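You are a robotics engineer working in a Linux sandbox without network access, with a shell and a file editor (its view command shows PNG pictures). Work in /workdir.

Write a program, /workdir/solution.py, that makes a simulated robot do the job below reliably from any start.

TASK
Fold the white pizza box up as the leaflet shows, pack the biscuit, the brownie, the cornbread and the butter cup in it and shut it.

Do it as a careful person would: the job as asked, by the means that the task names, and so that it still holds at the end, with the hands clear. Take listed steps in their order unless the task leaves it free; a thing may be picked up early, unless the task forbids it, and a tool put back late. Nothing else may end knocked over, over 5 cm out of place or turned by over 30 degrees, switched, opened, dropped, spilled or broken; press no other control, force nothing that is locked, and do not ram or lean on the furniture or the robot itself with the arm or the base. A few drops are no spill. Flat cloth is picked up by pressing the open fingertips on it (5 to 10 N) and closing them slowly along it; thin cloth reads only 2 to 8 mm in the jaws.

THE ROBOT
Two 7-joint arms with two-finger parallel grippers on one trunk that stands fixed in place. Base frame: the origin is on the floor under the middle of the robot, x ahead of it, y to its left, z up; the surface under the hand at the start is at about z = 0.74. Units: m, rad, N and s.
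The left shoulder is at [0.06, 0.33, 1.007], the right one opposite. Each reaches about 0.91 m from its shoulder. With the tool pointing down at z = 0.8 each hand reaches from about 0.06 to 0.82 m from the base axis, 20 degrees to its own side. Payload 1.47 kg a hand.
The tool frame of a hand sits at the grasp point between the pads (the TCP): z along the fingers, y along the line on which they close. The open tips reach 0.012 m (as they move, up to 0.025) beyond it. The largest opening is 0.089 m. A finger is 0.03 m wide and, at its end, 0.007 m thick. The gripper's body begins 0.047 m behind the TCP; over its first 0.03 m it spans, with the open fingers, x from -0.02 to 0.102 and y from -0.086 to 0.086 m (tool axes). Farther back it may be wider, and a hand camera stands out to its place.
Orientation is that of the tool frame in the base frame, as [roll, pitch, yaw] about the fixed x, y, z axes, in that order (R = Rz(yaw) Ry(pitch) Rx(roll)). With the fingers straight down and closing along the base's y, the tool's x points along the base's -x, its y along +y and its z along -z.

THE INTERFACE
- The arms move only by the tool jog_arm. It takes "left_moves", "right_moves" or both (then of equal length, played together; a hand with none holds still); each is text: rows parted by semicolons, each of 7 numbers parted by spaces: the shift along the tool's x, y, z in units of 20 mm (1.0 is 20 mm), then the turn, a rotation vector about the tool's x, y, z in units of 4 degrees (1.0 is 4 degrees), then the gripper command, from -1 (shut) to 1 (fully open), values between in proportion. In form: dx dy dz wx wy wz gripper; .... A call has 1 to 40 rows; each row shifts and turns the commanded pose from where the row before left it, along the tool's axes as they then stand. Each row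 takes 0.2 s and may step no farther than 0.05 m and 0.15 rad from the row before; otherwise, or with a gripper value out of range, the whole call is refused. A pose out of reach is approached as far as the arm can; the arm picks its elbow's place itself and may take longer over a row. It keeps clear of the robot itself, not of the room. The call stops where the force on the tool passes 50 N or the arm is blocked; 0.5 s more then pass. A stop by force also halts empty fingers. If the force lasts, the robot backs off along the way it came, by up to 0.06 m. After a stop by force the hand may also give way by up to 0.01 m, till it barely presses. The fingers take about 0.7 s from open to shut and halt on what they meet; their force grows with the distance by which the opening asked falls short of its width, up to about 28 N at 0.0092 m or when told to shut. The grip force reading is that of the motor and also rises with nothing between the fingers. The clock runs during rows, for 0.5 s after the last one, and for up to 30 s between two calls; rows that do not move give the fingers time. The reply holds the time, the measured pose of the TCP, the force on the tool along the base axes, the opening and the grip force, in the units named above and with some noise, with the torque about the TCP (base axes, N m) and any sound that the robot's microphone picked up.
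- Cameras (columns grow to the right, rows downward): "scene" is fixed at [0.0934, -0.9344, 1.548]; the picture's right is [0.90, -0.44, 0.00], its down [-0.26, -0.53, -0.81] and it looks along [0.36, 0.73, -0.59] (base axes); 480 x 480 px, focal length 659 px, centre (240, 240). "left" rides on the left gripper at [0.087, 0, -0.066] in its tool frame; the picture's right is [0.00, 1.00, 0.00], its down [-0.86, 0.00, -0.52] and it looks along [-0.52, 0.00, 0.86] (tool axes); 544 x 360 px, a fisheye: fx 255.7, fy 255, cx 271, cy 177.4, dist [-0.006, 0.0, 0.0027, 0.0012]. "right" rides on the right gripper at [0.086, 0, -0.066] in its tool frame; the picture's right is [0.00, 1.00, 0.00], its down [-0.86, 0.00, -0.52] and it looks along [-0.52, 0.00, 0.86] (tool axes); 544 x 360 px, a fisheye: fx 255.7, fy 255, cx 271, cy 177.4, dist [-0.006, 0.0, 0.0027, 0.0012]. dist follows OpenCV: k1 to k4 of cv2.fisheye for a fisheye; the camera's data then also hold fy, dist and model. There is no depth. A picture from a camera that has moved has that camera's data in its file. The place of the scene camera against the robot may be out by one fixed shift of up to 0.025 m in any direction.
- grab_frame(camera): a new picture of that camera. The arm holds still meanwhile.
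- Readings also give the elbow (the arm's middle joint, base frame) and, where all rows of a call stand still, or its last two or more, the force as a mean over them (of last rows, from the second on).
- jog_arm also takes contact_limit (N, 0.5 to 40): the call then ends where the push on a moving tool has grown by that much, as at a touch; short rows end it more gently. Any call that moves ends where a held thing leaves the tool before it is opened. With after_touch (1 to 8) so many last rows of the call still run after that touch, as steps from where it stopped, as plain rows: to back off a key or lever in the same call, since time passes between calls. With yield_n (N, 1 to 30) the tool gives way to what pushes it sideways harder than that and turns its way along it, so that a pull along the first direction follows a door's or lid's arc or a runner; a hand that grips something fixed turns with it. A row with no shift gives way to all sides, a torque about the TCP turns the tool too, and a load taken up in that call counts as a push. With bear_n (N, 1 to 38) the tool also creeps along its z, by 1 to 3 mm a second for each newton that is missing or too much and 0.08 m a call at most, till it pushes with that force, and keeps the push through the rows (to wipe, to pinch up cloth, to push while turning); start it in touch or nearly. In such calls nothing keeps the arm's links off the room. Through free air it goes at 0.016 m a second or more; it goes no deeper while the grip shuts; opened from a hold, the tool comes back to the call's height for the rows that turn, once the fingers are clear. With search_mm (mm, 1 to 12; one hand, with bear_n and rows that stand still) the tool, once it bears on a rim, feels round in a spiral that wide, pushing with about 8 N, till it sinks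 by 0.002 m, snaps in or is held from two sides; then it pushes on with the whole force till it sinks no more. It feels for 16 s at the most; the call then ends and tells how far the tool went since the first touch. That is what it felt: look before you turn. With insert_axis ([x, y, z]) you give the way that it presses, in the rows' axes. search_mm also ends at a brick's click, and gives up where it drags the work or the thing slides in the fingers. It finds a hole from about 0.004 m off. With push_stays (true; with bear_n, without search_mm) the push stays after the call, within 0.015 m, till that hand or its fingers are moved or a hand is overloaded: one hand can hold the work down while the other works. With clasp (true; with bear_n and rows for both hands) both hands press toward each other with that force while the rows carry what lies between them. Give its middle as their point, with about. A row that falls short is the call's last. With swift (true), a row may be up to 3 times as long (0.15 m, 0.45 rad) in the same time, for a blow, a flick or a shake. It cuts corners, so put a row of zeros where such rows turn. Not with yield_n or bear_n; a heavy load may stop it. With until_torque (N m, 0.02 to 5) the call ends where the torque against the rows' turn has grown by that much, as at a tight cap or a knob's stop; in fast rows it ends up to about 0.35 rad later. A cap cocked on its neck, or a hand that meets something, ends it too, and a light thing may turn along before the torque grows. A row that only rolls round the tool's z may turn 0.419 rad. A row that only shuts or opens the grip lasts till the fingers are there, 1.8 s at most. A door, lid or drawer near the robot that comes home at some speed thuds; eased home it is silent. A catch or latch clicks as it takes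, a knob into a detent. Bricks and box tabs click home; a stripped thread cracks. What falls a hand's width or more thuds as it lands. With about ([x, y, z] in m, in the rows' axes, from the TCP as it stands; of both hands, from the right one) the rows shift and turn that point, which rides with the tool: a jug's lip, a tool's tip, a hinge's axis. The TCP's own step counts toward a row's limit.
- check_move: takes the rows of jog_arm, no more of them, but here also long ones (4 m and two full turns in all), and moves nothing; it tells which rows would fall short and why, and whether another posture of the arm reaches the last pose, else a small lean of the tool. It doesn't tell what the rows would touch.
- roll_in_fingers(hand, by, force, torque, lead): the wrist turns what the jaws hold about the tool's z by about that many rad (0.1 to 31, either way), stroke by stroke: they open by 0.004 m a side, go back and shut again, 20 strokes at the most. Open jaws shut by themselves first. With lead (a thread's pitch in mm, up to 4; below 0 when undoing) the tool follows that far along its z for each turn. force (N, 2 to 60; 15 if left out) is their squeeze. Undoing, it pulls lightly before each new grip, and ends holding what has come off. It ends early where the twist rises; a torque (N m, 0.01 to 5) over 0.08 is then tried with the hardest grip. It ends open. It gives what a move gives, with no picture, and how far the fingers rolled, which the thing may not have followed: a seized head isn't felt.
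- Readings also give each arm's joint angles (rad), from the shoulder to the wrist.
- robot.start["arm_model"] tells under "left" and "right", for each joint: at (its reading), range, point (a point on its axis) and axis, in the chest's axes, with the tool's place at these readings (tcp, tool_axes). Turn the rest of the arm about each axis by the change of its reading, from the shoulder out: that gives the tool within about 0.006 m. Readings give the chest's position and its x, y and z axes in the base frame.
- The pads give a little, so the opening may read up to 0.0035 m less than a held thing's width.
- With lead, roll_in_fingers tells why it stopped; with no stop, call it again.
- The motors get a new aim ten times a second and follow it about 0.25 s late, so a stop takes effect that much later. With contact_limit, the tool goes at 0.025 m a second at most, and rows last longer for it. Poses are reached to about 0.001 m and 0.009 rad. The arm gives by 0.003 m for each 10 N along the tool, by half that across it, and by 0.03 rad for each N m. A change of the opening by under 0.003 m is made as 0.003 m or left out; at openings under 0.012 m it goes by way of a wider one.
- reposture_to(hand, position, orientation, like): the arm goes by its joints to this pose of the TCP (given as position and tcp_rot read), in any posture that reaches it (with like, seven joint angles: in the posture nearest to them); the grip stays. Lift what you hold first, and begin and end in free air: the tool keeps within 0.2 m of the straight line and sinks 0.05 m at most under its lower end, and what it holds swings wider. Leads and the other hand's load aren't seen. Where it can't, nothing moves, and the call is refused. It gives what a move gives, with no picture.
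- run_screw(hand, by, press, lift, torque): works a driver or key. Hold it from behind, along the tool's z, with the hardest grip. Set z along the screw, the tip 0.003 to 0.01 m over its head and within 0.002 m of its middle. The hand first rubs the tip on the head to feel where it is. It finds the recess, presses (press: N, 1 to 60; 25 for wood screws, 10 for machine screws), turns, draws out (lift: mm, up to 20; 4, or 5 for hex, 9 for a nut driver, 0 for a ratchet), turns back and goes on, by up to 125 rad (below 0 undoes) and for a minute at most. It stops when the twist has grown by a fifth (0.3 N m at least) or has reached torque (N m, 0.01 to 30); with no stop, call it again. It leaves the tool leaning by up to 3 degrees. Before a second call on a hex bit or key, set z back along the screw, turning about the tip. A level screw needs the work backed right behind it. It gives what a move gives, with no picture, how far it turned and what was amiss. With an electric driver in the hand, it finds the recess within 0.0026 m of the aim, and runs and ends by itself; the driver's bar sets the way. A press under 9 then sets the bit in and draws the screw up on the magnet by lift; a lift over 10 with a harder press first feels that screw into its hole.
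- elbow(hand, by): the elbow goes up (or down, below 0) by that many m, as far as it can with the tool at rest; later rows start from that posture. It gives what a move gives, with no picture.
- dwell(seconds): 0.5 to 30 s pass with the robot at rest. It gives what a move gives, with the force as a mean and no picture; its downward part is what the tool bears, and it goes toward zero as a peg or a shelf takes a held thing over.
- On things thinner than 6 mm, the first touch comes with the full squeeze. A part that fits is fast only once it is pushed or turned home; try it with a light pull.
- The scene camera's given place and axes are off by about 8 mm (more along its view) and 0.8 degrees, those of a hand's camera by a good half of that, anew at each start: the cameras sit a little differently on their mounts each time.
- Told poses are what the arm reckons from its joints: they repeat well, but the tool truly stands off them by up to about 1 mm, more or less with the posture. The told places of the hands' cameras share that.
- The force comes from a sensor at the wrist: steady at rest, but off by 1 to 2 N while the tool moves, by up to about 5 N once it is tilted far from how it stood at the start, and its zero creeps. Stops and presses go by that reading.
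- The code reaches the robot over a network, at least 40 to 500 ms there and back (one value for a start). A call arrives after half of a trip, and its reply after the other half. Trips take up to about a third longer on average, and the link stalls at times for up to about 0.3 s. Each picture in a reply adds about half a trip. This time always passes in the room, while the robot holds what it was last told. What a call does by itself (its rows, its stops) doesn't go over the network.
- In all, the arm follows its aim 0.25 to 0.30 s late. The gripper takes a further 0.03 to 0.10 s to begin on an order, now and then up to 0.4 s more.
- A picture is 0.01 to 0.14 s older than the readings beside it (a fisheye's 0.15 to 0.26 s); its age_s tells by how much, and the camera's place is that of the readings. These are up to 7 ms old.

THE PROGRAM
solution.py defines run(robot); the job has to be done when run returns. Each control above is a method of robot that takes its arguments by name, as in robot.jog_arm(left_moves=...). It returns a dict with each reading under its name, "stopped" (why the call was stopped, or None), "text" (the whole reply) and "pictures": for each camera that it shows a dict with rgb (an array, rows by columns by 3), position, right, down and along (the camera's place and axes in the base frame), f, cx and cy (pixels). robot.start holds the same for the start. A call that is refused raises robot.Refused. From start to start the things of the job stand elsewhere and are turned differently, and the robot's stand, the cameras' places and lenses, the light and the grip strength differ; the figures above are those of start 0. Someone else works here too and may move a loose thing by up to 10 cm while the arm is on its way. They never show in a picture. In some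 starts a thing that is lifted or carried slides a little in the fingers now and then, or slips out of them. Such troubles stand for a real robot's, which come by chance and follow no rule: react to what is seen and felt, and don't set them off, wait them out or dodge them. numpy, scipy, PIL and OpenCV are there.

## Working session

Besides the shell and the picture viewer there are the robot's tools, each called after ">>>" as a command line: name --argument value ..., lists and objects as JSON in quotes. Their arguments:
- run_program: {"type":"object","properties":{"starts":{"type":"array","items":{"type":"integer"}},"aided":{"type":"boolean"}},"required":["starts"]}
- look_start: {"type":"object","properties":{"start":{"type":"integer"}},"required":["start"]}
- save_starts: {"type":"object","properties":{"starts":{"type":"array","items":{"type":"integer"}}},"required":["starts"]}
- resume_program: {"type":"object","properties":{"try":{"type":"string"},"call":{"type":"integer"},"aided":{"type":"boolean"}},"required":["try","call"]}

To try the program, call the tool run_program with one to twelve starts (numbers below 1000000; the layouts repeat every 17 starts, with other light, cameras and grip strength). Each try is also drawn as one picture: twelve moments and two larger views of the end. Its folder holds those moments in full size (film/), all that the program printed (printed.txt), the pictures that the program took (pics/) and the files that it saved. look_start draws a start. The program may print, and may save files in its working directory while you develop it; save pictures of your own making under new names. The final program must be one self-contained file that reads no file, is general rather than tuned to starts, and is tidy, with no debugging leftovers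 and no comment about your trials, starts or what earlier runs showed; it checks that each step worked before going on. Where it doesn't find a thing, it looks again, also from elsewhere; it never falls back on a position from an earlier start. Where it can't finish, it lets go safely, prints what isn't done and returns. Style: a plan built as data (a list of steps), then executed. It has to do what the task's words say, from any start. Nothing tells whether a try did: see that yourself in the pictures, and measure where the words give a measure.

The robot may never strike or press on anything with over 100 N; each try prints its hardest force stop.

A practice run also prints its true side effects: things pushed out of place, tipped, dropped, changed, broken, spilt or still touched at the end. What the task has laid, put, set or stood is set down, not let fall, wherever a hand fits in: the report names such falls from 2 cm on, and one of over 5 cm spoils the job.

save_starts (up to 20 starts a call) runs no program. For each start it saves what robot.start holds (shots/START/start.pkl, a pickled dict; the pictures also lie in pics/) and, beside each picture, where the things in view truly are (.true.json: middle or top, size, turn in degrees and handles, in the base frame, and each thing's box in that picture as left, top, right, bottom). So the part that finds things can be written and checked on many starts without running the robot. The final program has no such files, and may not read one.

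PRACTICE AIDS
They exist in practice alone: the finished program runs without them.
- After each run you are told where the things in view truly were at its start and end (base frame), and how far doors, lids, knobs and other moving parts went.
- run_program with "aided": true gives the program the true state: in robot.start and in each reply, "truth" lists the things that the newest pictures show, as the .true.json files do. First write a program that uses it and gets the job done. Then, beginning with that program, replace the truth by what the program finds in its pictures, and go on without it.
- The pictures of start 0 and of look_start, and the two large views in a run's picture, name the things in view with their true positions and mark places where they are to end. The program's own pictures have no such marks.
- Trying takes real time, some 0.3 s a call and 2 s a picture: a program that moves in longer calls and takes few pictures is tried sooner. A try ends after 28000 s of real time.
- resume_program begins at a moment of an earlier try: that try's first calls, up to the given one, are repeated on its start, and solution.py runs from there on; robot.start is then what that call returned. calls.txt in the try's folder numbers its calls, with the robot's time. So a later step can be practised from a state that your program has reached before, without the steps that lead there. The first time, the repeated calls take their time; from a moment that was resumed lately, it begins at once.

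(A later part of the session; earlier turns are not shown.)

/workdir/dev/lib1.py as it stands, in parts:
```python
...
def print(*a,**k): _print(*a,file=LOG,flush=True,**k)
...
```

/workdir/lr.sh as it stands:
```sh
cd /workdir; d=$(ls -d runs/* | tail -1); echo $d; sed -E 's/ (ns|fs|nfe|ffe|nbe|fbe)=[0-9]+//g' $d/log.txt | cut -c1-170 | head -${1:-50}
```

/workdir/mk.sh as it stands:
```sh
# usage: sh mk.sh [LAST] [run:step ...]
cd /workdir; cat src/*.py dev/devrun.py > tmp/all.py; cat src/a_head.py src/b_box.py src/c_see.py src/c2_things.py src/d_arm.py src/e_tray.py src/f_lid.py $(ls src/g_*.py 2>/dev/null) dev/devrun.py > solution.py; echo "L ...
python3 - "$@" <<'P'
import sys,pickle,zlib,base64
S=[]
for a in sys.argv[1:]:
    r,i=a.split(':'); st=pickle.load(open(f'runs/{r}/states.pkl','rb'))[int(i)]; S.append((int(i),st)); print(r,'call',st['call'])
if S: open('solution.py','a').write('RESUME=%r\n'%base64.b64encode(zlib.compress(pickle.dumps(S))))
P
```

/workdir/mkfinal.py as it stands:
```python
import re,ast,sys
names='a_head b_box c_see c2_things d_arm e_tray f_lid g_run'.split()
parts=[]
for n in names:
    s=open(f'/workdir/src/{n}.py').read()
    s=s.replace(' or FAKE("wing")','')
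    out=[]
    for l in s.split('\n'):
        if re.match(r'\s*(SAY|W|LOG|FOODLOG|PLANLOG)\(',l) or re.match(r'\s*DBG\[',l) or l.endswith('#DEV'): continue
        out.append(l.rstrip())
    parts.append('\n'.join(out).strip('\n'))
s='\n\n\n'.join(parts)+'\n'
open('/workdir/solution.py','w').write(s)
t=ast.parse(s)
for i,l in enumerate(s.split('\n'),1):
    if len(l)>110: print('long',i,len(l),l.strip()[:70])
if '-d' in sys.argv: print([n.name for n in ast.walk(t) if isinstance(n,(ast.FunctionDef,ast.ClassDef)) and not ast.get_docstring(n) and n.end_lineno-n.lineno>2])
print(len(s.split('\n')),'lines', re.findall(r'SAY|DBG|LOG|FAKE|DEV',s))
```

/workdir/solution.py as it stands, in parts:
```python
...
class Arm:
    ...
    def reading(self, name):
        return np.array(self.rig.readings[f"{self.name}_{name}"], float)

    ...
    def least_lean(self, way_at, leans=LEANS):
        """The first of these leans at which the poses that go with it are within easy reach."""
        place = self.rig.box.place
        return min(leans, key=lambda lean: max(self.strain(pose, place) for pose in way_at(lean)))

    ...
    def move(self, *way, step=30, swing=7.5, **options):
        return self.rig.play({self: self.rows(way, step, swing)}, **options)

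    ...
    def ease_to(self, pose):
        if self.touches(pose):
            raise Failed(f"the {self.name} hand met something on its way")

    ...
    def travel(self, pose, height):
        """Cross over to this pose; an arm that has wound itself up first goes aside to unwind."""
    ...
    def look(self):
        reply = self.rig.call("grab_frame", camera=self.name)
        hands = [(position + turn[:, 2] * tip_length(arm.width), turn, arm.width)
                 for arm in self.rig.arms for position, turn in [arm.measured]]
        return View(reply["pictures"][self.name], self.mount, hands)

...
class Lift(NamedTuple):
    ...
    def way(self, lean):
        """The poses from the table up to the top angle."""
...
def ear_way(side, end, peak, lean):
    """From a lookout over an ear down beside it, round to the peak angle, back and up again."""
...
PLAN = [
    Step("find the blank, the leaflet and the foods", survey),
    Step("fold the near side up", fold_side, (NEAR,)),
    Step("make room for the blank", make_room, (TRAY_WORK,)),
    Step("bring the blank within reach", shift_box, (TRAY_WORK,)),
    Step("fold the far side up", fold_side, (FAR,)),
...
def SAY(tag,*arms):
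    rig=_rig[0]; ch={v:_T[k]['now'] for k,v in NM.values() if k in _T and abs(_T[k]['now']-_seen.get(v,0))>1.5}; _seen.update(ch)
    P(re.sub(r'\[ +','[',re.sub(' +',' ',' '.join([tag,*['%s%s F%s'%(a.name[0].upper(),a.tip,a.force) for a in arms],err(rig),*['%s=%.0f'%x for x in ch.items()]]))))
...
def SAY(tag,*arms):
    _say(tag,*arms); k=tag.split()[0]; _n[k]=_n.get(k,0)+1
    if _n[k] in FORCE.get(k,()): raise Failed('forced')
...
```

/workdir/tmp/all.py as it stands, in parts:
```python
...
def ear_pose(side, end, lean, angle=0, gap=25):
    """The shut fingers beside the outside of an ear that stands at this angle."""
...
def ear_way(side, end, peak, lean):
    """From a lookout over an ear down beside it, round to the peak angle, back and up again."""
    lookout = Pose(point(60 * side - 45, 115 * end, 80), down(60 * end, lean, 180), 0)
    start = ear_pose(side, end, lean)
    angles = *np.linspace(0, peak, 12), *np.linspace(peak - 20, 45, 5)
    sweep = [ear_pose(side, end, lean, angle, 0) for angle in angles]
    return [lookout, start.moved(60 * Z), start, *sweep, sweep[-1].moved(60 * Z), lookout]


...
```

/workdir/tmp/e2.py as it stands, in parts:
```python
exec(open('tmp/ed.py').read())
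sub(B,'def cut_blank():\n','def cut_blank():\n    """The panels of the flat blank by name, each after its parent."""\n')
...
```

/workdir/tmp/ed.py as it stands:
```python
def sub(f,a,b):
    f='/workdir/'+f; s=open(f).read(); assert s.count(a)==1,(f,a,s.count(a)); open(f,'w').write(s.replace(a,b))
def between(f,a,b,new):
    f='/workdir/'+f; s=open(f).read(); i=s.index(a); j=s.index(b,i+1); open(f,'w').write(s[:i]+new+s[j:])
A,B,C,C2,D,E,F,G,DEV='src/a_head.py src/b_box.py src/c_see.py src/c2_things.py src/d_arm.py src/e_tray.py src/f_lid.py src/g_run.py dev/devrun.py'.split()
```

```bash
cd /workdir && ls runs/063_start105/pics | grep png | tail -14 | tr '\n' ' '; python3 - <<'EOF'
import glob
from PIL import Image
fs=sorted(glob.glob('/workdir/runs/063_start105/pics/*.png'))
i=[k for k,f in enumerate(fs) if 'scene' in f][-2]
im=Image.new('RGB',(480+544,720))
im.paste(Image.open(fs[i]),(0,0)); im.paste(Image.open(fs[i+1]),(480,0)); im.paste(Image.open(fs[i+2]),(480,360)); im.save('/workdir/tmp/f105.png')
EOF
```

```text
189_left.png 222_left.png 225_left.png 250_right.png 254_scene.png 255_left.png 256_right.png 266_left.png 274_right.png 287_right.png 300_right.png 301_scene.png 302_left.png 303_right.png 
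```

View /workdir/tmp/f105.png

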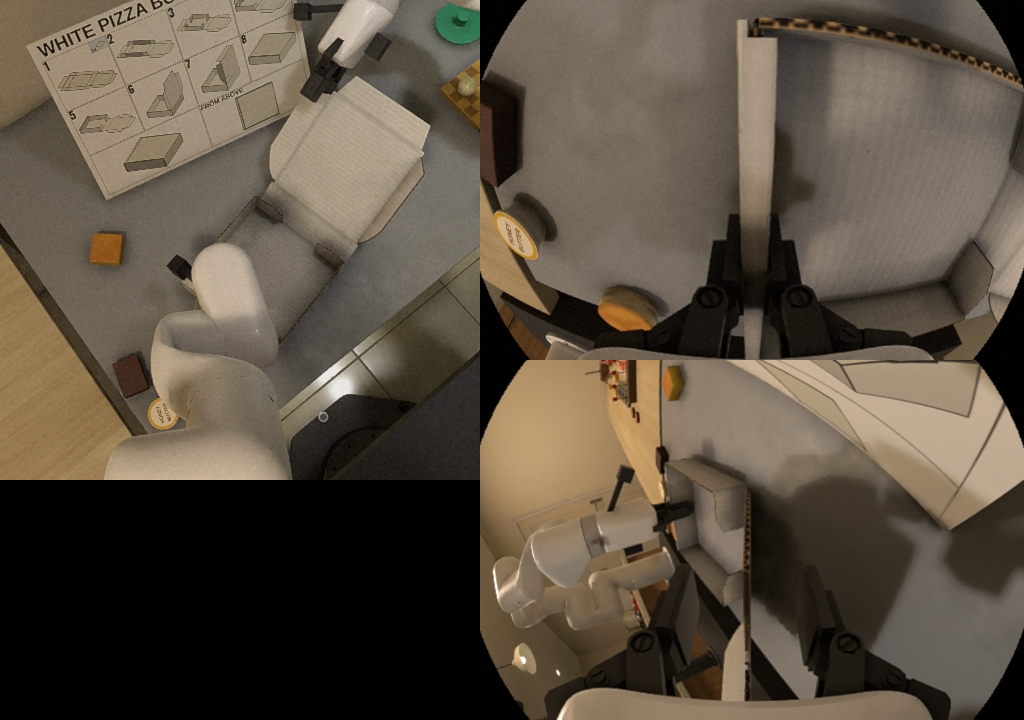

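```bash
cd /workdir && sh mk.sh 7 063_start110:6 && cat >> solution.py <<'EOF'
def fold_ear(rig, side, end, peak):
    arm, holder = rig.arms[::end]
    lean = arm.least_lean(lambda lean: ear_way(side, end, peak, lean))
    lookout, above, start, *way = ear_way(side, end, peak, lean)
    def S(t):
        arm.look(); SAY(t+' '+','.join('%.0f'%x for x in np.degrees(arm.reading('joint angles'))),arm,holder)
    S('0'); arm.travel(lookout, 80); S('lookout'); arm.move(above); S('above'); arm.ease_to(start); S('start')
    for i,p in enumerate(way[:12]):
        arm.move(p, step=14); S('w%d'%i)
PLAN[6]=PLAN[6]._replace(action=fold_ear)
EOF
```

```text
063_start110 call 102
```

>>> resume_program --try "063_start110" --call 102 --aided true

```text
start 110: the program ran to its end; ended at 278 s after 34 calls; force stops 0; side effects: pie box is still touched; pie box right back ear is still touched; picture: runs/064_start110/film.png
truly, at the start (base frame, m): white pizza box middle [0.455, -0.169, 0.741], turned 156.0 degrees; biscuit middle [0.653, 0.131, 0.752], turned 86.0 degrees; white pizza box inside top [0.455, -0.17, 0.743], turned 156.0 degrees; brownie middle [0.465, 0.108, 0.751], turned -85.0 degrees; cornbread middle [0.686, 0.045, 0.752], turned -51.0 degrees; butter cup middle [0.399, 0.071, 0.75], turned 87.0 degrees; white pizza box right side middle [0.35, -0.122, 0.741], turned to 0.0 degrees (shut 90.0, open 0.0); white pizza box front wall middle [0.504, -0.059, 0.741], turned to -0.0 degrees (shut 90.0, open 0.0); white pizza box wall top middle [0.516, -0.034, 0.741], turned to -0.0 degrees (shut 90.0, open 0.0); white pizza box back wall middle [0.406, -0.279, 0.741], turned to -0.0 degrees (shut 90.0, open 0.0); white pizza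 box left side middle [0.561, -0.216, 0.741], turned to 0.0 degrees (shut 90.0, open 0.0); white pizza box right front ear middle [0.4, -0.01, 0.741], turned to -0.0 degrees (shut 90.0, open 0.0); white pizza box right back ear middle [0.301, -0.232, 0.741], turned to 0.0 degrees (shut 90.0, open 0.0); white pizza box inner wall middle [0.527, -0.009, 0.741], turned to 0.0 degrees (shut 90.0, open 0.0); white pizza box left front ear middle [0.611, -0.104, 0.741], turned to -0.0 degrees (shut 90.0, open 0.0); white pizza box left back ear middle [0.512, -0.326, 0.741], turned to 0.0 degrees (shut 90.0, open 0.0)
truly, at the end (base frame, m): white pizza box middle [0.512, -0.145, 0.741], turned 159.0 degrees; biscuit middle [0.653, 0.131, 0.752], turned 86.0 degrees; white pizza box inside top [0.512, -0.147, 0.743], turned 159.0 degrees; brownie middle [0.465, 0.108, 0.751], turned -85.0 degrees; cornbread middle [0.686, 0.045, 0.752], turned -51.0 degrees; butter cup middle [0.399, 0.071, 0.75], turned 87.0 degrees; white pizza box right back ear middle [0.403, -0.174, 0.766], turned to 168.1 degrees (shut 90.0, open 0.0); white pizza box right side middle [0.422, -0.11, 0.765], turned to 76.5 degrees (shut 90.0, open 0.0); white pizza box front wall middle [0.556, -0.032, 0.742], turned to 0.1 degrees (shut 90.0, open 0.0); white pizza box back wall middle [0.469, -0.258, 0.741], turned to 0.0 degrees (shut 90.0, open 0.0); white pizza box right front ear middle [0.466, 0.004, 0.765], turned to -0.7 degrees (shut 90.0, open 0.0); white pizza box wall top middle [0.566, -0.007, 0.742], turned to -0.0 degrees (shut 90.0, open 0.0); white pizza box left side middle [0.604, -0.18, 0.765], turned to 74.9 degrees (shut 90.0, open 0.0); white pizza box left back ear middle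 [0.545, -0.259, 0.772], turned to 88.1 degrees (shut 90.0, open 0.0); white pizza box inner wall middle [0.576, 0.018, 0.742], turned to -0.0 degrees (shut 90.0, open 0.0); white pizza box left front ear middle [0.648, -0.066, 0.765], turned to -0.9 degrees (shut 90.0, open 0.0)
truly, parts that move: white pizza box right side turns from 90 (shut) to 0 (open) degrees: 0 at the start, 0 to 137.4 on the way, 76.5 at the end; white pizza box front wall turns from 90 (shut) to 0 (open) degrees: -0 at the start, -0 to 0.1 on the way, 0.1 at the end; white pizza box wall top turns from 90 (shut) to 0 (open) degrees: -0 at the start, -0 to -0 on the way, -0 at the end; white pizza box back wall turns from 90 (shut) to 0 (open) degrees: -0 at the start, -0 to -0 on the way, 0 at the end; white pizza box left side turns from 90 (shut) to 0 (open) degrees: 0 at the start, 0 to 136.8 on the way, 74.9 at the end; white pizza box right front ear turns from 90 (shut) to 0 (open) degrees: -0 at the start, -5.9 to -0 on the way, -0.7 at the end; white pizza box right back ear turns from 90 (shut) to 0 (open) degrees: 0 at the start, -5.9 to 168.2 on the way, 168.1 at the end; white pizza box inner wall turns from 90 (shut) to 0 (open) degrees: 0 at the start, 0 to 0 on the way, -0 at the end
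```

```bash
cd /workdir && sh lr.sh 30 | cut -c1-200
```

```text
runs/064_start110
#6 turn the near back ear in call 102 t=250 -1,45,-6,19 -42,52,-2,96
0 -42,2,52,138,-2,41,96 R[14.8 -114.8 80.9] F[-0.1 0.1 -0.1] L[-28.8 21.1 3.5] F[-2.2 -0.2 31.6] e[0.7 -1.2 0.3]
lookout -36,-16,54,148,25,52,83 R[-104.9 -115. 79.9] F[-0. 0.3 -0.1] L[-28.7 21.2 3.5] F[-2.3 -0.2 32.1] e[0.7 -1.2 0.3]
above -30,-24,51,155,32,53,80 R[-138.8 -131.6 70.8] F[0.2 0.2 0. ] L[-28.7 21.2 3.5] F[-1.7 -0.6 31. ] e[0.7 -1.2 0.3]
start -36,-8,59,158,24,36,85 R[-139.1 -131.5 11.1] F[-0.1 0.1 0. ] L[-28.7 21.2 3.5] F[-2.2 -0.2 31.6] e[0.7 -1.2 0.3]
w0 -40,-2,58,155,15,35,89 R[-113.5 -131.2 10.7] F[-0.8 0.1 -0.2] L[-28.7 21.2 3.5] F[-2.6 0.2 32. ] e[0.7 -1.2 0.3]
w1 -41,-0,57,154,12,35,90 R[-102.4 -135.6 10.4] F[-0.9 0.3 0.2] L[-28.7 21.2 3.5] F[-2.3 0. 32.2] e[0.7 -1.2 0.3]
w2 -42,2,56,152,7,35,92 R[-89.1 -136.6 10.9] F[-1.1 0.2 -0.2] L[-28.7 21.2 3.5] F[-1.8 -0.4 31.4] e[0.7 -1.2 0.3]
w3 -42,5,54,150,4,36,93 R[-81.9 -136. 10.4] F[-8.5 -3.1 4.6] L[-28.5 21.3 3.5] F[-1.1 -0.6 31.2] e[1.7 -0.8 0.3]
w4 -41,7,53,148,1,36,96 R[-71.2 -133.5 9.8] F[-7. -9.8 5.1] L[-25.3 24.6 3.6] F[2.5 2.1 29.8] e[5.4 3.1 2.3]
w5 -43,11,54,145,-5,37,100 R[-60. -122. 11.1] F[-0.3 -0.5 0.5] L[-25. 25.5 3.7] F[2.7 2.6 29.8] e[5.9 4.4 3.3]
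w6 -41,13,52,143,-7,37,103 R[-52.9 -112.8 11.1] F[-0.1 -0.7 0.2] L[-25.1 25.5 3.7] F[2.6 2.5 30.1] e[5.9 4.4 3.3]
w7 -39,15,51,141,-9,38,105 R[-49.8 -102.8 10.1] F[0.5 -0.6 0.5] L[-25.1 25.5 3.7] F[2.8 2.8 29.8] e[5.9 4.4 3.3]
w8 -36,17,50,139,-10,39,107 R[-49.2 -90.8 10.6] F[0.3 -0.9 -0.1] L[-25.1 25.5 3.7] F[2.3 2.6 30. ] e[5.9 4.4 3.3]
w9 -34,18,50,138,-11,39,109 R[-51.1 -80.3 10.7] F[0.3 -0.1 0.3] L[-25.1 25.5 3.7] F[2.3 3. 30.5] e[5.9 4.4 3.3]
w10 -33,18,50,138,-12,39,110 R[-55.1 -71. 10.8] F[0.4 -0.6 0. ] L[-25.1 25.5 3.7] F[2.9 2.6 29.9] e[5.9 4.4 3.3]
w11 -32,18,50,138,-11,39,112 R[-62.9 -62.6 11.1] F[0.3 -0.2 -0.1] L[-25.2 25.4 3.7] F[3.2 2.2 29.8] e[5.9 4.4 3.3]
END e[5.9 4.4 3.3]
last e[5.9 4.4 3.3]
```

```bash
cd /workdir && grep -h "^ear" runs/05[0-9]*/log.txt | grep -v "^ear 0" | cut -c1-110; cat > tmp/e3.py <<'EOF'
exec(open('tmp/ed.py').read())
sub(E,'''    """From a lookout over an ear down beside it, round to the peak angle, back and up again."""
''','''    """From a lookout over an ear down beside it, round to the peak angle, back and up again.

    Fingers that lean over the near wall straighten early, so as not to tip the ear into the card.
    """
''')
sub(E,'sweep = [ear_pose(side, end, lean, angle, 0) for angle in angles]','sweep = [ear_pose(side, end, max(lean, min(lean + angle / 3, 0)), angle, 0) for angle in angles]')
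EOF
python3 tmp/e3.py; sh mk.sh 7 063_start110:6
```

```text
ear R[64.1 -61.8 10.6] F[-0.5 -0.2 -0.3] e[0.2 -3. -0.3] fs=76 fbe=156
ear R[-63.2 -62.7 9.5] F[0.5 -0.2 -0.1] e[1.4 -1.4 -0.1] ns=77 nbe=160 fbe=88
ear R[64.2 -60.9 9.6] F[-0.1 0.1 0.1] e[6.2 -1.5 -1.6] fs=76 fbe=152
ear R[-62.8 -62.6 10.4] F[0.8 0.1 0.2] e[1.5 1.2 -0.2] ns=77 nbe=159 fbe=86
ear L[49.1 91.1 11.4] F[0.2 0.8 0.4] e[0.6 -1.6 -0.2] fs=83 ffe=112
ear L[-49.7 91.5 10.5] F[0.3 1. 0.3] e[1.3 -1.1 -0.1] ns=82 nfe=114
ear R[64.3 -61.6 10.9] F[-0.5 -0.3 0.5] e[6.6 -1.6 -2. ] fs=76 fbe=151
ear R[-62. -62.9 11.2] F[0.6 -0.5 0.3] e[-0.8 -2.2 -0.3] ns=77 nbe=157 fbe=86
ear L[48.9 90.9 10.4] F[-0.1 0.5 0.3] e[-1.5 -1.6 -0.4] fs=81 ffe=111
ear L[-49.9 92.4 9.6] F[0.2 0.4 0.3] e[-0.2 -2.1 -0.3] ns=83 nfe=112
ear R[63.3 -62.1 9.7] F[-0.3 -0.1 0.4] e[0.3 -0.2 -0.1] fs=76 fbe=153
ear R[-63. -62.9 9.9] F[0.9 0. 0.3] e[-0.7 -0.1 -0. ] ns=78 nbe=158
ear R[64.5 -61.6 9.9] F[-0.5 -0.2 -0.4] e[0.7 -1.2 -0.5] fs=75 fbe=155
ear R[-63.1 -61.4 10.5] F[0.7 -0.4 -0.2] e[-0.5 -1.2 -0.3] ns=78 nbe=159
ear R[63.7 -62.1 10.6] F[0.1 0.1 0. ] e[1.6 -0.6 0.2] fs=76 fbe=153
ear R[-63.1 -63.9 9.7] F[1.1 0.4 0.2] e[1.3 0.2 0.3] ns=78 nbe=159
ear R[64.9 -61.6 9.5] F[-1. -0.1 0.6] e[1.4 -0.8 -0.8] fs=76 fbe=156
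ear R[-63.6 -62.5 9.9] F[0.4 -0. 0.3] e[1.4 -0.4 -0.7] ns=76 nbe=160
ear R[64.3 -62.9 9.3] F[-0.2 -0.4 0.2] e[0.2 0.1 0. ] fs=75 fbe=154
ear R[-62.1 -62.9 9.9] F[0.8 -0.2 0.4] e[-0.9 -0.4 0.2] ns=77 nbe=157
ear L[49.1 92.2 10.5] F[-0.6 0.5 0.4] e[-1.2 0.6 0.1] fs=83 ffe=113
ear L[-50.9 91.6 10.7] F[-0.2 0.6 0.2] e[-0.9 -0.1 0.2] ns=83 nfe=116
ear R[64.5 -61.6 9.7] F[-0.3 -0.1 -0.1] e[0. -0.8 -0.5] fs=75 fbe=157
ear R[-62.3 -62.2 10.8] F[0.3 -0.2 -0.1] e[-0.2 -1.3 -0.4] ns=77 nbe=157
ear R[64. -61.3 9.9] F[-0.8 -0.1 0. ] e[0.9 -0.8 -0.5] fs=74 fbe=153
ear R[-63.3 -62. 9.9] F[0.2 0. 0.6] e[1. -1.7 -0.4] ns=78 nbe=160
ear R[63.9 -61. 10.4] F[-0.6 -0.2 0.1] e[0.4 0.7 0.1] fs=76 fbe=154
ear R[-62.4 -63.1 10.3] F[0.5 0. 0.2] e[0.4 0.7 0.1] ns=77 nbe=158
ear L[49.6 92.6 10.4] F[-0.1 0.2 0. ] e[-0.3 0.4 -0.2] fs=82 ffe=113
ear L[-49.8 92.6 9.7] F[0.1 0.4 -0.4] e[-0.3 0.4 -0.2] ns=80 nfe=115
ear R[65.6 -62.5 10.3] F[-0.4 -0.5 -0.4] e[-0.6 -1.9 -0.1] fs=74 fbe=156
ear R[-63.3 -61.6 10.1] F[0.4 -0.4 -0.5] e[-0.6 -1.9 -0.1] ns=77 nbe=159
ear R[64.6 -62.2 10.1] F[-0.3 -0.2 0.7] e[-0.4 0.2 0.4] fs=75 fbe=155
ear R[-63.5 -61.9 9.9] F[0.4 0.1 0.4] e[-0.4 0.2 0.4] ns=77 nbe=159
ear L[49.7 92. 9.2] F[-0. 0.5 0.1] e[-1. -0.6 -0.5] fs=77 ffe=111
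ear L[-50.1 93. 9.3] F[0.5 0.9 0.3] e[-1. -1.6 -0.5] ns=83 nfe=113
ear R[64. -61.8 10.5] F[-0.7 0.7 0.1] e[0.6 -0.8 0.2] fs=76 fbe=154
ear R[-62.3 -62.7 9.4] F[0.8 0.4 -0.1] e[0.6 -0.8 0.2] ns=78 nbe=159
ear L[49.7 92.3 9.8] F[-0.6 -0.2 0.7] e[-0.2 -0.7 0.2] fs=82 ffe=112
ear L[-49.1 93.1 10.8] F[-0.2 0. 0.2] e[-1.2 -0.6 0.2] ns=83 nfe=113
ear 22 L[49. 91.7 9.6] F[-0.1 0.1 -0.1] e[0.9 -1.9 0.4] fs=83 ffe=112
ear 24 L[50. 93. 11.6] F[-0.5 0.4 0. ] e[-0.8 -0.6 0. ] fs=80 ffe=111
ear 22 L[50.2 91.3 9.6] F[-0.1 0. -0.3] e[-0.9 -0.4 0.1] fs=83 ffe=113
ear 20 L[48.8 92.5 10.1] F[-0.5 0.4 0.4] e[0. -0.7 0.4] fs=83 ffe=111
ear -6 R[-63.7 -61.9 9.5] F[0.5 0.2 -0.2] e[4.5 4.3 2.5] ns=77 nbe=168
ear 20 L[49.1 92. 10. ] F[-0.2 0.8 0.1] e[-1.2 -0.2 -0.4] fs=84 ffe=112
ear -10 R[-62.9 -62. 10.6] F[0.4 -0. 0.1] e[6.8 7.6 4.5] ns=77 nbe=170
ear 12 L[50. 90.8 10.3] F[-0.7 0.4 0.4] e[-0.5 -1.5 0.5] fs=83 ffe=114
ear 2 L[49.9 91.2 10.9] F[-0.2 0.6 0.2] e[-0.7 -0.5 -0.3] fs=82 ffe=114
ear 20 L[49.1 92.7 10.5] F[-0.7 1. 0.2] e[0.1 -0.4 -0.6] fs=84 ffe=112
ear 20 L[49. 93.2 10. ] F[-1.1 -0.1 0.1] e[-0.5 -1.7 -0.7] fs=85 ffe=110
ear 12 L[49.2 91.6 10.9] F[-0.8 -0.5 0. ] e[-0. -0.5 -0.5] fs=83 ffe=112
ear 16 L[49.8 92.5 10.1] F[-0.2 0.5 0.1] e[-0. -0.1 0.3] fs=83 ffe=111
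ear -12 R[-63.2 -62.3 9.4] F[0.5 0.4 1. ] e[8. 6. 4.6] ns=75 nbe=172
ear 20 L[49.4 92.2 10.7] F[-0.2 0.5 0.5] e[1.4 -0.2 -0.1] fs=84 ffe=111
ear -10 R[-63.9 -61.9 10.7] F[1.5 0.9 1.4] e[7.8 6.3 4.7] ns=72 nbe=172
ear 18 L[50. 92.8 10.4] F[-0.6 0.7 0. ] e[0.4 -0.6 0.5] fs=84 ffe=111
ear 18 L[49.4 91.9 10.1] F[-0.3 0.6 0.3] e[0.7 0.1 -0.2] fs=82 ffe=112
ear 22 L[49.6 90.2 10.6] F[-0.6 0.3 0.8] e[-0. -1.1 -0.6] fs=84 ffe=113
063_start110 call 102
```

>>> resume_program --try "063_start110" --call 102 --aided true

```text
start 110: the program ran to its end; ended at 268 s after 11 calls; force stops 0; side effects: pie box is still touched; picture: runs/065_start110/film.png
truly, at the start (base frame, m): white pizza box middle [0.455, -0.169, 0.741], turned 156.0 degrees; biscuit middle [0.653, 0.131, 0.752], turned 86.0 degrees; white pizza box inside top [0.455, -0.17, 0.743], turned 156.0 degrees; brownie middle [0.465, 0.108, 0.751], turned -85.0 degrees; cornbread middle [0.686, 0.045, 0.752], turned -51.0 degrees; butter cup middle [0.399, 0.071, 0.75], turned 87.0 degrees; white pizza box right side middle [0.35, -0.122, 0.741], turned to 0.0 degrees (shut 90.0, open 0.0); white pizza box front wall middle [0.504, -0.059, 0.741], turned to -0.0 degrees (shut 90.0, open 0.0); white pizza box wall top middle [0.516, -0.034, 0.741], turned to -0.0 degrees (shut 90.0, open 0.0); white pizza box back wall middle [0.406, -0.279, 0.741], turned to -0.0 degrees (shut 90.0, open 0.0); white pizza box left side middle [0.561, -0.216, 0.741], turned to 0.0 degrees (shut 90.0, open 0.0); white pizza box right front ear middle [0.4, -0.01, 0.741], turned to -0.0 degrees (shut 90.0, open 0.0); white pizza box right back ear middle [0.301, -0.232, 0.741], turned to 0.0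 degrees (shut 90.0, open 0.0); white pizza box inner wall middle [0.527, -0.009, 0.741], turned to 0.0 degrees (shut 90.0, open 0.0); white pizza box left front ear middle [0.611, -0.104, 0.741], turned to -0.0 degrees (shut 90.0, open 0.0); white pizza box left back ear middle [0.512, -0.326, 0.741], turned to 0.0 degrees (shut 90.0, open 0.0)
truly, at the end (base frame, m): white pizza box middle [0.505, -0.148, 0.741], turned 156.0 degrees; biscuit middle [0.653, 0.131, 0.752], turned 86.0 degrees; white pizza box inside top [0.505, -0.149, 0.743], turned 156.0 degrees; brownie middle [0.465, 0.108, 0.751], turned -85.0 degrees; cornbread middle [0.686, 0.045, 0.752], turned -51.0 degrees; butter cup middle [0.399, 0.071, 0.75], turned 87.0 degrees; white pizza box right side middle [0.417, -0.108, 0.765], turned to 77.7 degrees (shut 90.0, open 0.0); white pizza box right back ear middle [0.403, -0.203, 0.771], turned to 90.7 degrees (shut 90.0, open 0.0); white pizza box front wall middle [0.555, -0.038, 0.742], turned to 0.0 degrees (shut 90.0, open 0.0); white pizza box right front ear middle [0.468, 0.004, 0.765], turned to -0.7 degrees (shut 90.0, open 0.0); white pizza box wall top middle [0.567, -0.013, 0.742], turned to -0.0 degrees (shut 90.0, open 0.0); white pizza box left side middle [0.594, -0.188, 0.765], turned to 74.9 degrees (shut 90.0, open 0.0); white pizza box back wall middle [0.456, -0.258, 0.741], turned to 0.0 degrees (shut 90.0, open 0.0); white pizza box inner wall middle [0.578, 0.012, 0.742], turned to -0.0 degrees (shut 90.0, open 0.0); white pizza box left front ear middle [0.645, -0.077, 0.765], turned to -0.9 degrees (shut 90.0, open 0.0); white pizza box right lid wing middle [0.31, -0.322, 0.742], turned to 0.0 degrees (shut 90.0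, open 0.0)
truly, parts that move: white pizza box right side turns from 90 (shut) to 0 (open) degrees: 0 at the start, 0 to 80.4 on the way, 77.7 at the end; white pizza box front wall turns from 90 (shut) to 0 (open) degrees: -0 at the start, -0 to -0 on the way, 0 at the end; white pizza box wall top turns from 90 (shut) to 0 (open) degrees: -0 at the start, -0 to -0 on the way, -0 at the end; white pizza box back wall turns from 90 (shut) to 0 (open) degrees: -0 at the start, -0 to -0 on the way, 0 at the end; white pizza box left side turns from 90 (shut) to 0 (open) degrees: 0 at the start, 0 to 74.9 on the way, 74.9 at the end; white pizza box right front ear turns from 90 (shut) to 0 (open) degrees: -0 at the start, -0.7 to -0 on the way, -0.7 at the end; white pizza box right back ear turns from 90 (shut) to 0 (open) degrees: 0 at the start, -0.8 to 160.6 on the way, 90.7 at the end; white pizza box inner wall turns from 90 (shut) to 0 (open) degrees: 0 at the start, 0 to 0 on the way, -0 at the end
```

```bash
cd /workdir && sh lr.sh 30 | cut -c1-200
```

```text
runs/065_start110
#6 turn the near back ear in call 102 t=250 -1,45,-6,19 -42,52,-2,96
ear -10 R[-63.7 -62.9 10. ] F[0.5 0.2 0.2] e[0.7 -1.2 0.3]
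changed [66.7 90.2] e[0.7 -1.2 0.3]
END e[0.7 -1.2 0.3]
last e[0.7 -1.2 0.3]
```

```bash
cd /workdir && python3 mkfinal.py && cp solution.py tmp/final_v2.py && grep -c "^carry" runs/056*/log.txt | tr '\n' ' '; grep -h " loc [0-9.]* [23] " runs/05[3-9]*/log.txt | cut -c1-100 | head -20; python3 -c "
print([(s,s%17) for s in (112,113,114,115,116,2042,3012,4016,5003,6009,70005,800017)])"
```

```text
1757 lines []
runs/056_start18/log.txt:5 runs/056_start23/log.txt:0 runs/056_start24/log.txt:5 runs/056_start26/log.txt:4 runs/056_start27/log.txt:0 runs/056_start28/log.txt:6 runs/056_start29/log.txt:4 runs/056_start30/log.txt:4 runs/056_start31/log.txt:4 runs/056_start32/log.txt:4 runs/056_start33/log.txt:4  loc 0.51 3 e[2.4 1. -0. ] nfe=68 ffe=70 fw=48 wt=1 iw=1
 loc 0.66 2 e[-1.4 0.2 -0. ]
 loc 0.48 3 e[-0.6 0.9 -0.3] bw=34 fwg=57
 loc 0.54 3 e[-1.1 -0. -0.4]
 loc 0.50 3 e[0.7 1.4 0.2] lid=69 nw=88 fwg=87
 loc 0.49 3 e[-1.8 -0.1 0.8] bw=36
 loc 0.50 3 e[-1.8 -0.1 0.8] bw=34
 loc 0.48 3 fs~77 e[0.1 -0.3 -0. ]
 loc 0.53 2 bw~36 e[-1. 0.6 0.2]
 loc 0.47 3 bw~88 lid~73 e[-0.5 -2.3 -0.5] lid=69 nw=87 fwg=87
 loc 0.50 3 bw~88 lid~72 e[0.8 -2.1 0.2] lid=69 nw=87 fwg=87
 loc 0.63 2 e[0.4 -0.1 0.1]
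 loc 0.48 3 bw~88 lid~73 e[0.3 -2.5 0.1] lid=69 nw=87 fwg=87
 loc 0.38 3 bw~32 e[-0.3 -1.4 0.4]
 loc 0.53 3 bw~88 lid~73 e[-0.2 -2.7 0.5] lid=69 nw=87 fwg=87
 loc 0.46 3 e[-0.5 -0.1 0. ] fwg=57
 loc 0.47 3 bw~88 lid~72 e[1.1 -2.5 0.5] lid=68 nw=87 fwg=87
 loc 0.58 2 bw~32 e[-0.9 1.2 0.1] fwg=57
 loc 0.48 3 bw~88 lid~73 e[0.2 -2.2 0.3] lid=69 nw=88 fwg=87
 loc 0.47 3 e[-0.8 2.6 0. ]
[(112, 10), (113, 11), (114, 12), (115, 13), (116, 14), (2042, 2), (3012, 3), (4016, 4), (5003, 5), (6009, 8), (70005, 16), (800017, 14)]
```

>>> run_program --starts '[112,113,114,115,116,2042,3012,4016,5003,6009,70005,800017]'

```text
start 112: the program ran to its end; ended at 837 s after 358 calls; force stops 0; side effects: none; picture: runs/066_start112/film.png
truly, at the start (base frame, m): white pizza box middle [0.62, -0.101, 0.741], turned -178.0 degrees; biscuit middle [0.494, 0.133, 0.752], turned 109.0 degrees; white pizza box inside top [0.62, -0.103, 0.743], turned -178.0 degrees; brownie middle [0.57, 0.14, 0.751], turned -98.0 degrees; cornbread middle [0.708, 0.151, 0.752], turned -53.0 degrees; butter cup middle [0.812, 0.116, 0.75], turned 121.0 degrees; white pizza box back wall middle [0.624, -0.222, 0.741], turned to -0.0 degrees (shut 90.0, open 0.0); white pizza box right back ear middle [0.508, -0.226, 0.741], turned to 0.0 degrees (shut 90.0, open 0.0); white pizza box lid middle [0.628, -0.337, 0.741], turned to 0.0 degrees (shut 90.0, open 0.0); white pizza box right lid wing middle [0.522, -0.344, 0.741], turned to 0.0 degrees (shut 90.0, open 0.0); white pizza box left back ear middle [0.739, -0.217, 0.741], turned to 0.0 degrees (shut 90.0, open 0.0); white pizza box left lid wing middle [0.734, -0.337, 0.741], turned to 0.0 degrees (shut 90.0,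 open 0.0); white pizza box right side middle [0.504, -0.105, 0.741], turned to 0.0 degrees (shut 90.0, open 0.0); white pizza box left side middle [0.735, -0.097, 0.741], turned to 0.0 degrees (shut 90.0, open 0.0); white pizza box lid flap middle [0.632, -0.448, 0.741], turned to 0.0 degrees (shut 90.0, open 0.0); white pizza box front wall middle [0.615, 0.019, 0.741], turned to -0.0 degrees (shut 90.0, open 0.0)
truly, at the end (base frame, m): white pizza box inside top [0.576, -0.123, 0.743], turned 175.0 degrees; white pizza box back wall middle [0.568, -0.218, 0.766], turned to 87.4 degrees (shut 90.0, open 0.0); thyme bunch middle [0.487, -0.621, 0.763], turned -142.0 degrees; small jalapeno middle [0.559, -0.618, 0.764], turned -127.0 degrees; small peeled onion middle [0.629, -0.601, 0.77], turned -90.0 degrees; white pizza box right lid wing middle [0.489, -0.117, 0.769], turned to 87.7 degrees (shut 90.0, open 0.0); white pizza box lid middle [0.576, -0.128, 0.788], turned to 93.6 degrees (shut 90.0, open 0.0); white pizza box right side middle [0.485, -0.113, 0.766], turned to 89.6 degrees (shut 90.0, open 0.0); small checkered board middle [0.553, -0.667, 0.747], turned -90.0 degrees; scallion bunch middle [0.487, -0.715, 0.764], turned -128.0 degrees; small peeled onion middle [0.623, -0.667, 0.77], turned -50.0 degrees; small jalapeno middle [0.554, -0.716, 0.764], turned 37.0 degrees; white pizza box left lid wing middle [0.664, -0.133, 0.769], turned to 87.7 degrees (shut 90.0, open 0.0); white pizza box left side middle [0.668, -0.129, 0.766], turned to 89.4 degrees (shut 90.0, open 0.0)
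truly, parts that move: white pizza box back wall turns from 90 (shut) to 0 (open) degrees: -0 at the start, -0.1 to 90.5 on the way, 87.4 at the end; white pizza box right back ear turns from 90 (shut) to 0 (open) degrees: 0 at the start, -4.2 to 158.4 on the way, 89.4 at the end; white pizza box lid turns from 90 (shut) to 0 (open) degrees: 0 at the start, -1.4 to 93.6 on the way, 93.6 at the end; white pizza box right lid wing turns from 90 (shut) to 0 (open) degrees: 0 at the start, 0 to 101.5 on the way, 87.7 at the end; white pizza box left back ear turns from 90 (shut) to 0 (open) degrees: 0 at the start, -3.6 to 157 on the way, 89.5 at the end; white pizza box left lid wing turns from 90 (shut) to 0 (open) degrees: 0 at the start, 0 to 108.5 on the way, 87.7 at the end; white pizza box right side turns from 90 (shut) to 0 (open) degrees: 0 at the start, 0 to 136.5 on the way, 89.6 at the end; white pizza box left side turns from 90 (shut) to 0 (open) degrees: 0 at the start, 0 to 136.2 on the way, 89.4 at the end
The box is folded, packed and shut.

start 113: the program ran to its end; ended at 1005 s after 359 calls; force stops 0; side effects: none; picture: runs/066_start113/film.png
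truly, at the start (base frame, m): white pizza box middle [0.547, -0.102, 0.741], turned 143.0 degrees; biscuit middle [0.612, 0.192, 0.752], turned -134.0 degrees; white pizza box inside top [0.546, -0.104, 0.743], turned 143.0 degrees; brownie middle [0.406, 0.199, 0.751], turned 51.0 degrees; cornbread middle [0.706, 0.193, 0.752], turned -120.0 degrees; butter cup middle [0.499, 0.2, 0.75], turned -22.0 degrees; white pizza box right back ear middle [0.383, -0.13, 0.741], turned to 0.0 degrees (shut 90.0, open 0.0); white pizza box right side middle [0.455, -0.033, 0.741], turned to 0.0 degrees (shut 90.0, open 0.0); white pizza box back wall middle [0.475, -0.199, 0.741], turned to -0.0 degrees (shut 90.0, open 0.0); white pizza box right front ear middle [0.528, 0.065, 0.741], turned to -0.0 degrees (shut 90.0, open 0.0); white pizza box right lid wing middle [0.32, -0.232, 0.741], turned to 0.0 degrees (shut 90.0, open 0.0); white pizza box lid middle [0.406, -0.292, 0.741], turned to 0.0 degrees (shut 90.0, open 0.0); white pizza box left back ear middle [0.568, -0.268, 0.741], turned to 0.0 degrees (shut 90.0, open 0.0); white pizza box left side middle [0.64, -0.172, 0.741], turned to 0.0 degrees (shut 90.0, open 0.0); white pizza box front wall middle [0.619, -0.006, 0.741], turned to -0.0 degrees (shut 90.0, open 0.0); white pizza box wall top middle [0.636, 0.016, 0.741], turned to -0.0 degrees (shut 90.0, open 0.0)
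truly, at the end (base frame, m): white pizza box inside top [0.616, -0.099, 0.743], turned 168.0 degrees; thyme bunch middle [0.437, -0.571, 0.763], turned -142.0 degrees; small jalapeno middle [0.509, -0.568, 0.764], turned -127.0 degrees; small peeled onion middle [0.579, -0.551, 0.77], turned -90.0 degrees; small checkered board middle [0.503, -0.617, 0.747], turned -90.0 degrees; small peeled onion middle [0.573, -0.617, 0.77], turned -50.0 degrees; white pizza box back wall middle [0.597, -0.193, 0.766], turned to 87.4 degrees (shut 90.0, open 0.0); scallion bunch middle [0.437, -0.665, 0.764], turned -128.0 degrees; small jalapeno middle [0.504, -0.666, 0.764], turned 37.0 degrees; small peeled onion middle [0.579, -0.683, 0.77], turned -10.0 degrees; white pizza box right lid wing middle [0.53, -0.084, 0.769], turned to 87.7 degrees (shut 90.0, open 0.0); white pizza box lid middle [0.615, -0.104, 0.788], turned to 93.4 degrees (shut 90.0, open 0.0); white pizza box right side middle [0.526, -0.079, 0.766], turned to 89.3 degrees (shut 90.0, open 0.0)
truly, parts that move: white pizza box right back ear turns from 90 (shut) to 0 (open) degrees: 0 at the start, -4.8 to 161.2 on the way, 89.4 at the end; white pizza box right side turns from 90 (shut) to 0 (open) degrees: 0 at the start, 0 to 136.8 on the way, 89.3 at the end; white pizza box back wall turns from 90 (shut) to 0 (open) degrees: -0 at the start, -0.1 to 90.5 on the way, 87.4 at the end; white pizza box right front ear turns from 90 (shut) to 0 (open) degrees: -0 at the start, -4.8 to 113.1 on the way, 89.6 at the end; white pizza box right lid wing turns from 90 (shut) to 0 (open) degrees: 0 at the start, 0 to 101.1 on the way, 87.7 at the end; white pizza box lid turns from 90 (shut) to 0 (open)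 degrees: 0 at the start, -1.4 to 93.4 on the way, 93.4 at the end; white pizza box left back ear turns from 90 (shut) to 0 (open) degrees: 0 at the start, -4.3 to 155.8 on the way, 89.4 at the end; white pizza box left side turns from 90 (shut) to 0 (open) degrees: 0 at the start, 0 to 136.6 on the way, 89.3 at the end
The box is folded, packed and shut.

start 114: the program ran to its end; ended at 837 s after 359 calls; force stops 0; side effects: none; picture: runs/066_start114/film.png
truly, at the start (base frame, m): white pizza box middle [0.442, -0.111, 0.741], turned 172.0 degrees; biscuit middle [0.334, 0.171, 0.752], turned 3.0 degrees; white pizza box inside top [0.442, -0.113, 0.743], turned 172.0 degrees; brownie middle [0.406, 0.145, 0.751], turned -83.0 degrees; cornbread middle [0.542, 0.133, 0.752], turned -110.0 degrees; butter cup middle [0.642, 0.151, 0.75], turned 132.0 degrees; white pizza box back wall middle [0.427, -0.231, 0.741], turned to -0.0 degrees (shut 90.0, open 0.0); white pizza box inner wall middle [0.465, 0.062, 0.741], turned to 0.0 degrees (shut 90.0, open 0.0); white pizza box right side middle [0.328, -0.096, 0.741], turned to 0.0 degrees (shut 90.0, open 0.0); white pizza box right back ear middle [0.312, -0.215, 0.741], turned to 0.0 degrees (shut 90.0, open 0.0); white pizza box left side middle [0.557, -0.126, 0.741], turned to 0.0 degrees (shut 90.0, open 0.0); white pizza box left back ear middle [0.541, -0.246, 0.741], turned to 0.0 degrees (shut 90.0, open 0.0); white pizza box wall top middle [0.462, 0.036, 0.741], turned to -0.0 degrees (shut 90.0, open 0.0); white pizza box front wall middle [0.458, 0.008, 0.741], turned to -0.0 degrees (shut 90.0, open 0.0); white pizza box lid middle [0.411, -0.346, 0.741],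 turned to 0.0 degrees (shut 90.0, open 0.0); white pizza box right lid wing middle [0.306, -0.335, 0.741], turned to 0.0 degrees (shut 90.0, open 0.0)
truly, at the end (base frame, m): white pizza box inside top [0.458, -0.064, 0.743], turned -168.0 degrees; small jalapeno middle [0.459, -0.568, 0.764], turned -127.0 degrees; small peeled onion middle [0.529, -0.551, 0.77], turned -90.0 degrees; thyme bunch middle [0.387, -0.571, 0.763], turned -142.0 degrees; small peeled onion middle [0.523, -0.617, 0.77], turned -50.0 degrees; small checkered board middle [0.453, -0.617, 0.747], turned -90.0 degrees; white pizza box back wall middle [0.477, -0.158, 0.766], turned to 87.4 degrees (shut 90.0, open 0.0); small jalapeno middle [0.454, -0.666, 0.764], turned 37.0 degrees; scallion bunch middle [0.387, -0.665, 0.764], turned -128.0 degrees; small peeled onion middle [0.529, -0.683, 0.77], turned -10.0 degrees; white pizza box lid middle [0.459, -0.069, 0.789], turned to 93.2 degrees (shut 90.0, open 0.0); white pizza box right lid wing middle [0.372, -0.084, 0.77], turned to 87.7 degrees (shut 90.0, open 0.0); white pizza box right side middle [0.368, -0.081, 0.766], turned to 89.3 degrees (shut 90.0, open 0.0); leaflet middle [0.774, -0.231, 0.873], turned -96.0 degrees; prep pot lid middle [0.643, -0.65, 0.756], turned -90.0 degrees; white pizza box wall top middle [0.439, 0.03, 0.79], turned to 81.3 degrees (shut 90.0, open 0.0)
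truly, parts that move: white pizza box back wall turns from 90 (shut) to 0 (open) degrees: -0 at the start, -0.1 to 90.5 on the way, 87.4 at the end; white pizza box inner wall turns from 90 (shut) to 0 (open) degrees: 0 at the start, 0 to 109.8 on the way, 97.8 at the end; white pizza box right side turns from 90 (shut) to 0 (open) degrees: 0 at the start, 0 to 136 on the way, 89.3 at the end; white pizza box right back ear turns from 90 (shut) to 0 (open) degrees: 0 at the start, -3 to 157.4 on the way, 89.4 at the end; white pizza box left side turns from 90 (shut) to 0 (open) degrees: 0 at the start, 0 to 136.3 on the way, 89.3 at the end; white pizza box left back ear turns from 90 (shut) to 0 (open) degrees: 0 at the start, -3.6 to 155.3 on the way, 89.5 at the end; white pizza box wall top turns from 90 (shut) to 0 (open) degrees: -0 at the start, -0 to 97.7 on the way, 81.3 at the end; white pizza box front wall turns from 90 (shut) to 0 (open) degrees: -0 at the start, -0 to 90.7 on the way, 89.5 at the end
The box is folded, packed and shut.

start 115: the program ran to its end; ended at 823 s after 356 calls; force stops 0; side effects: none; picture: runs/066_start115/film.png
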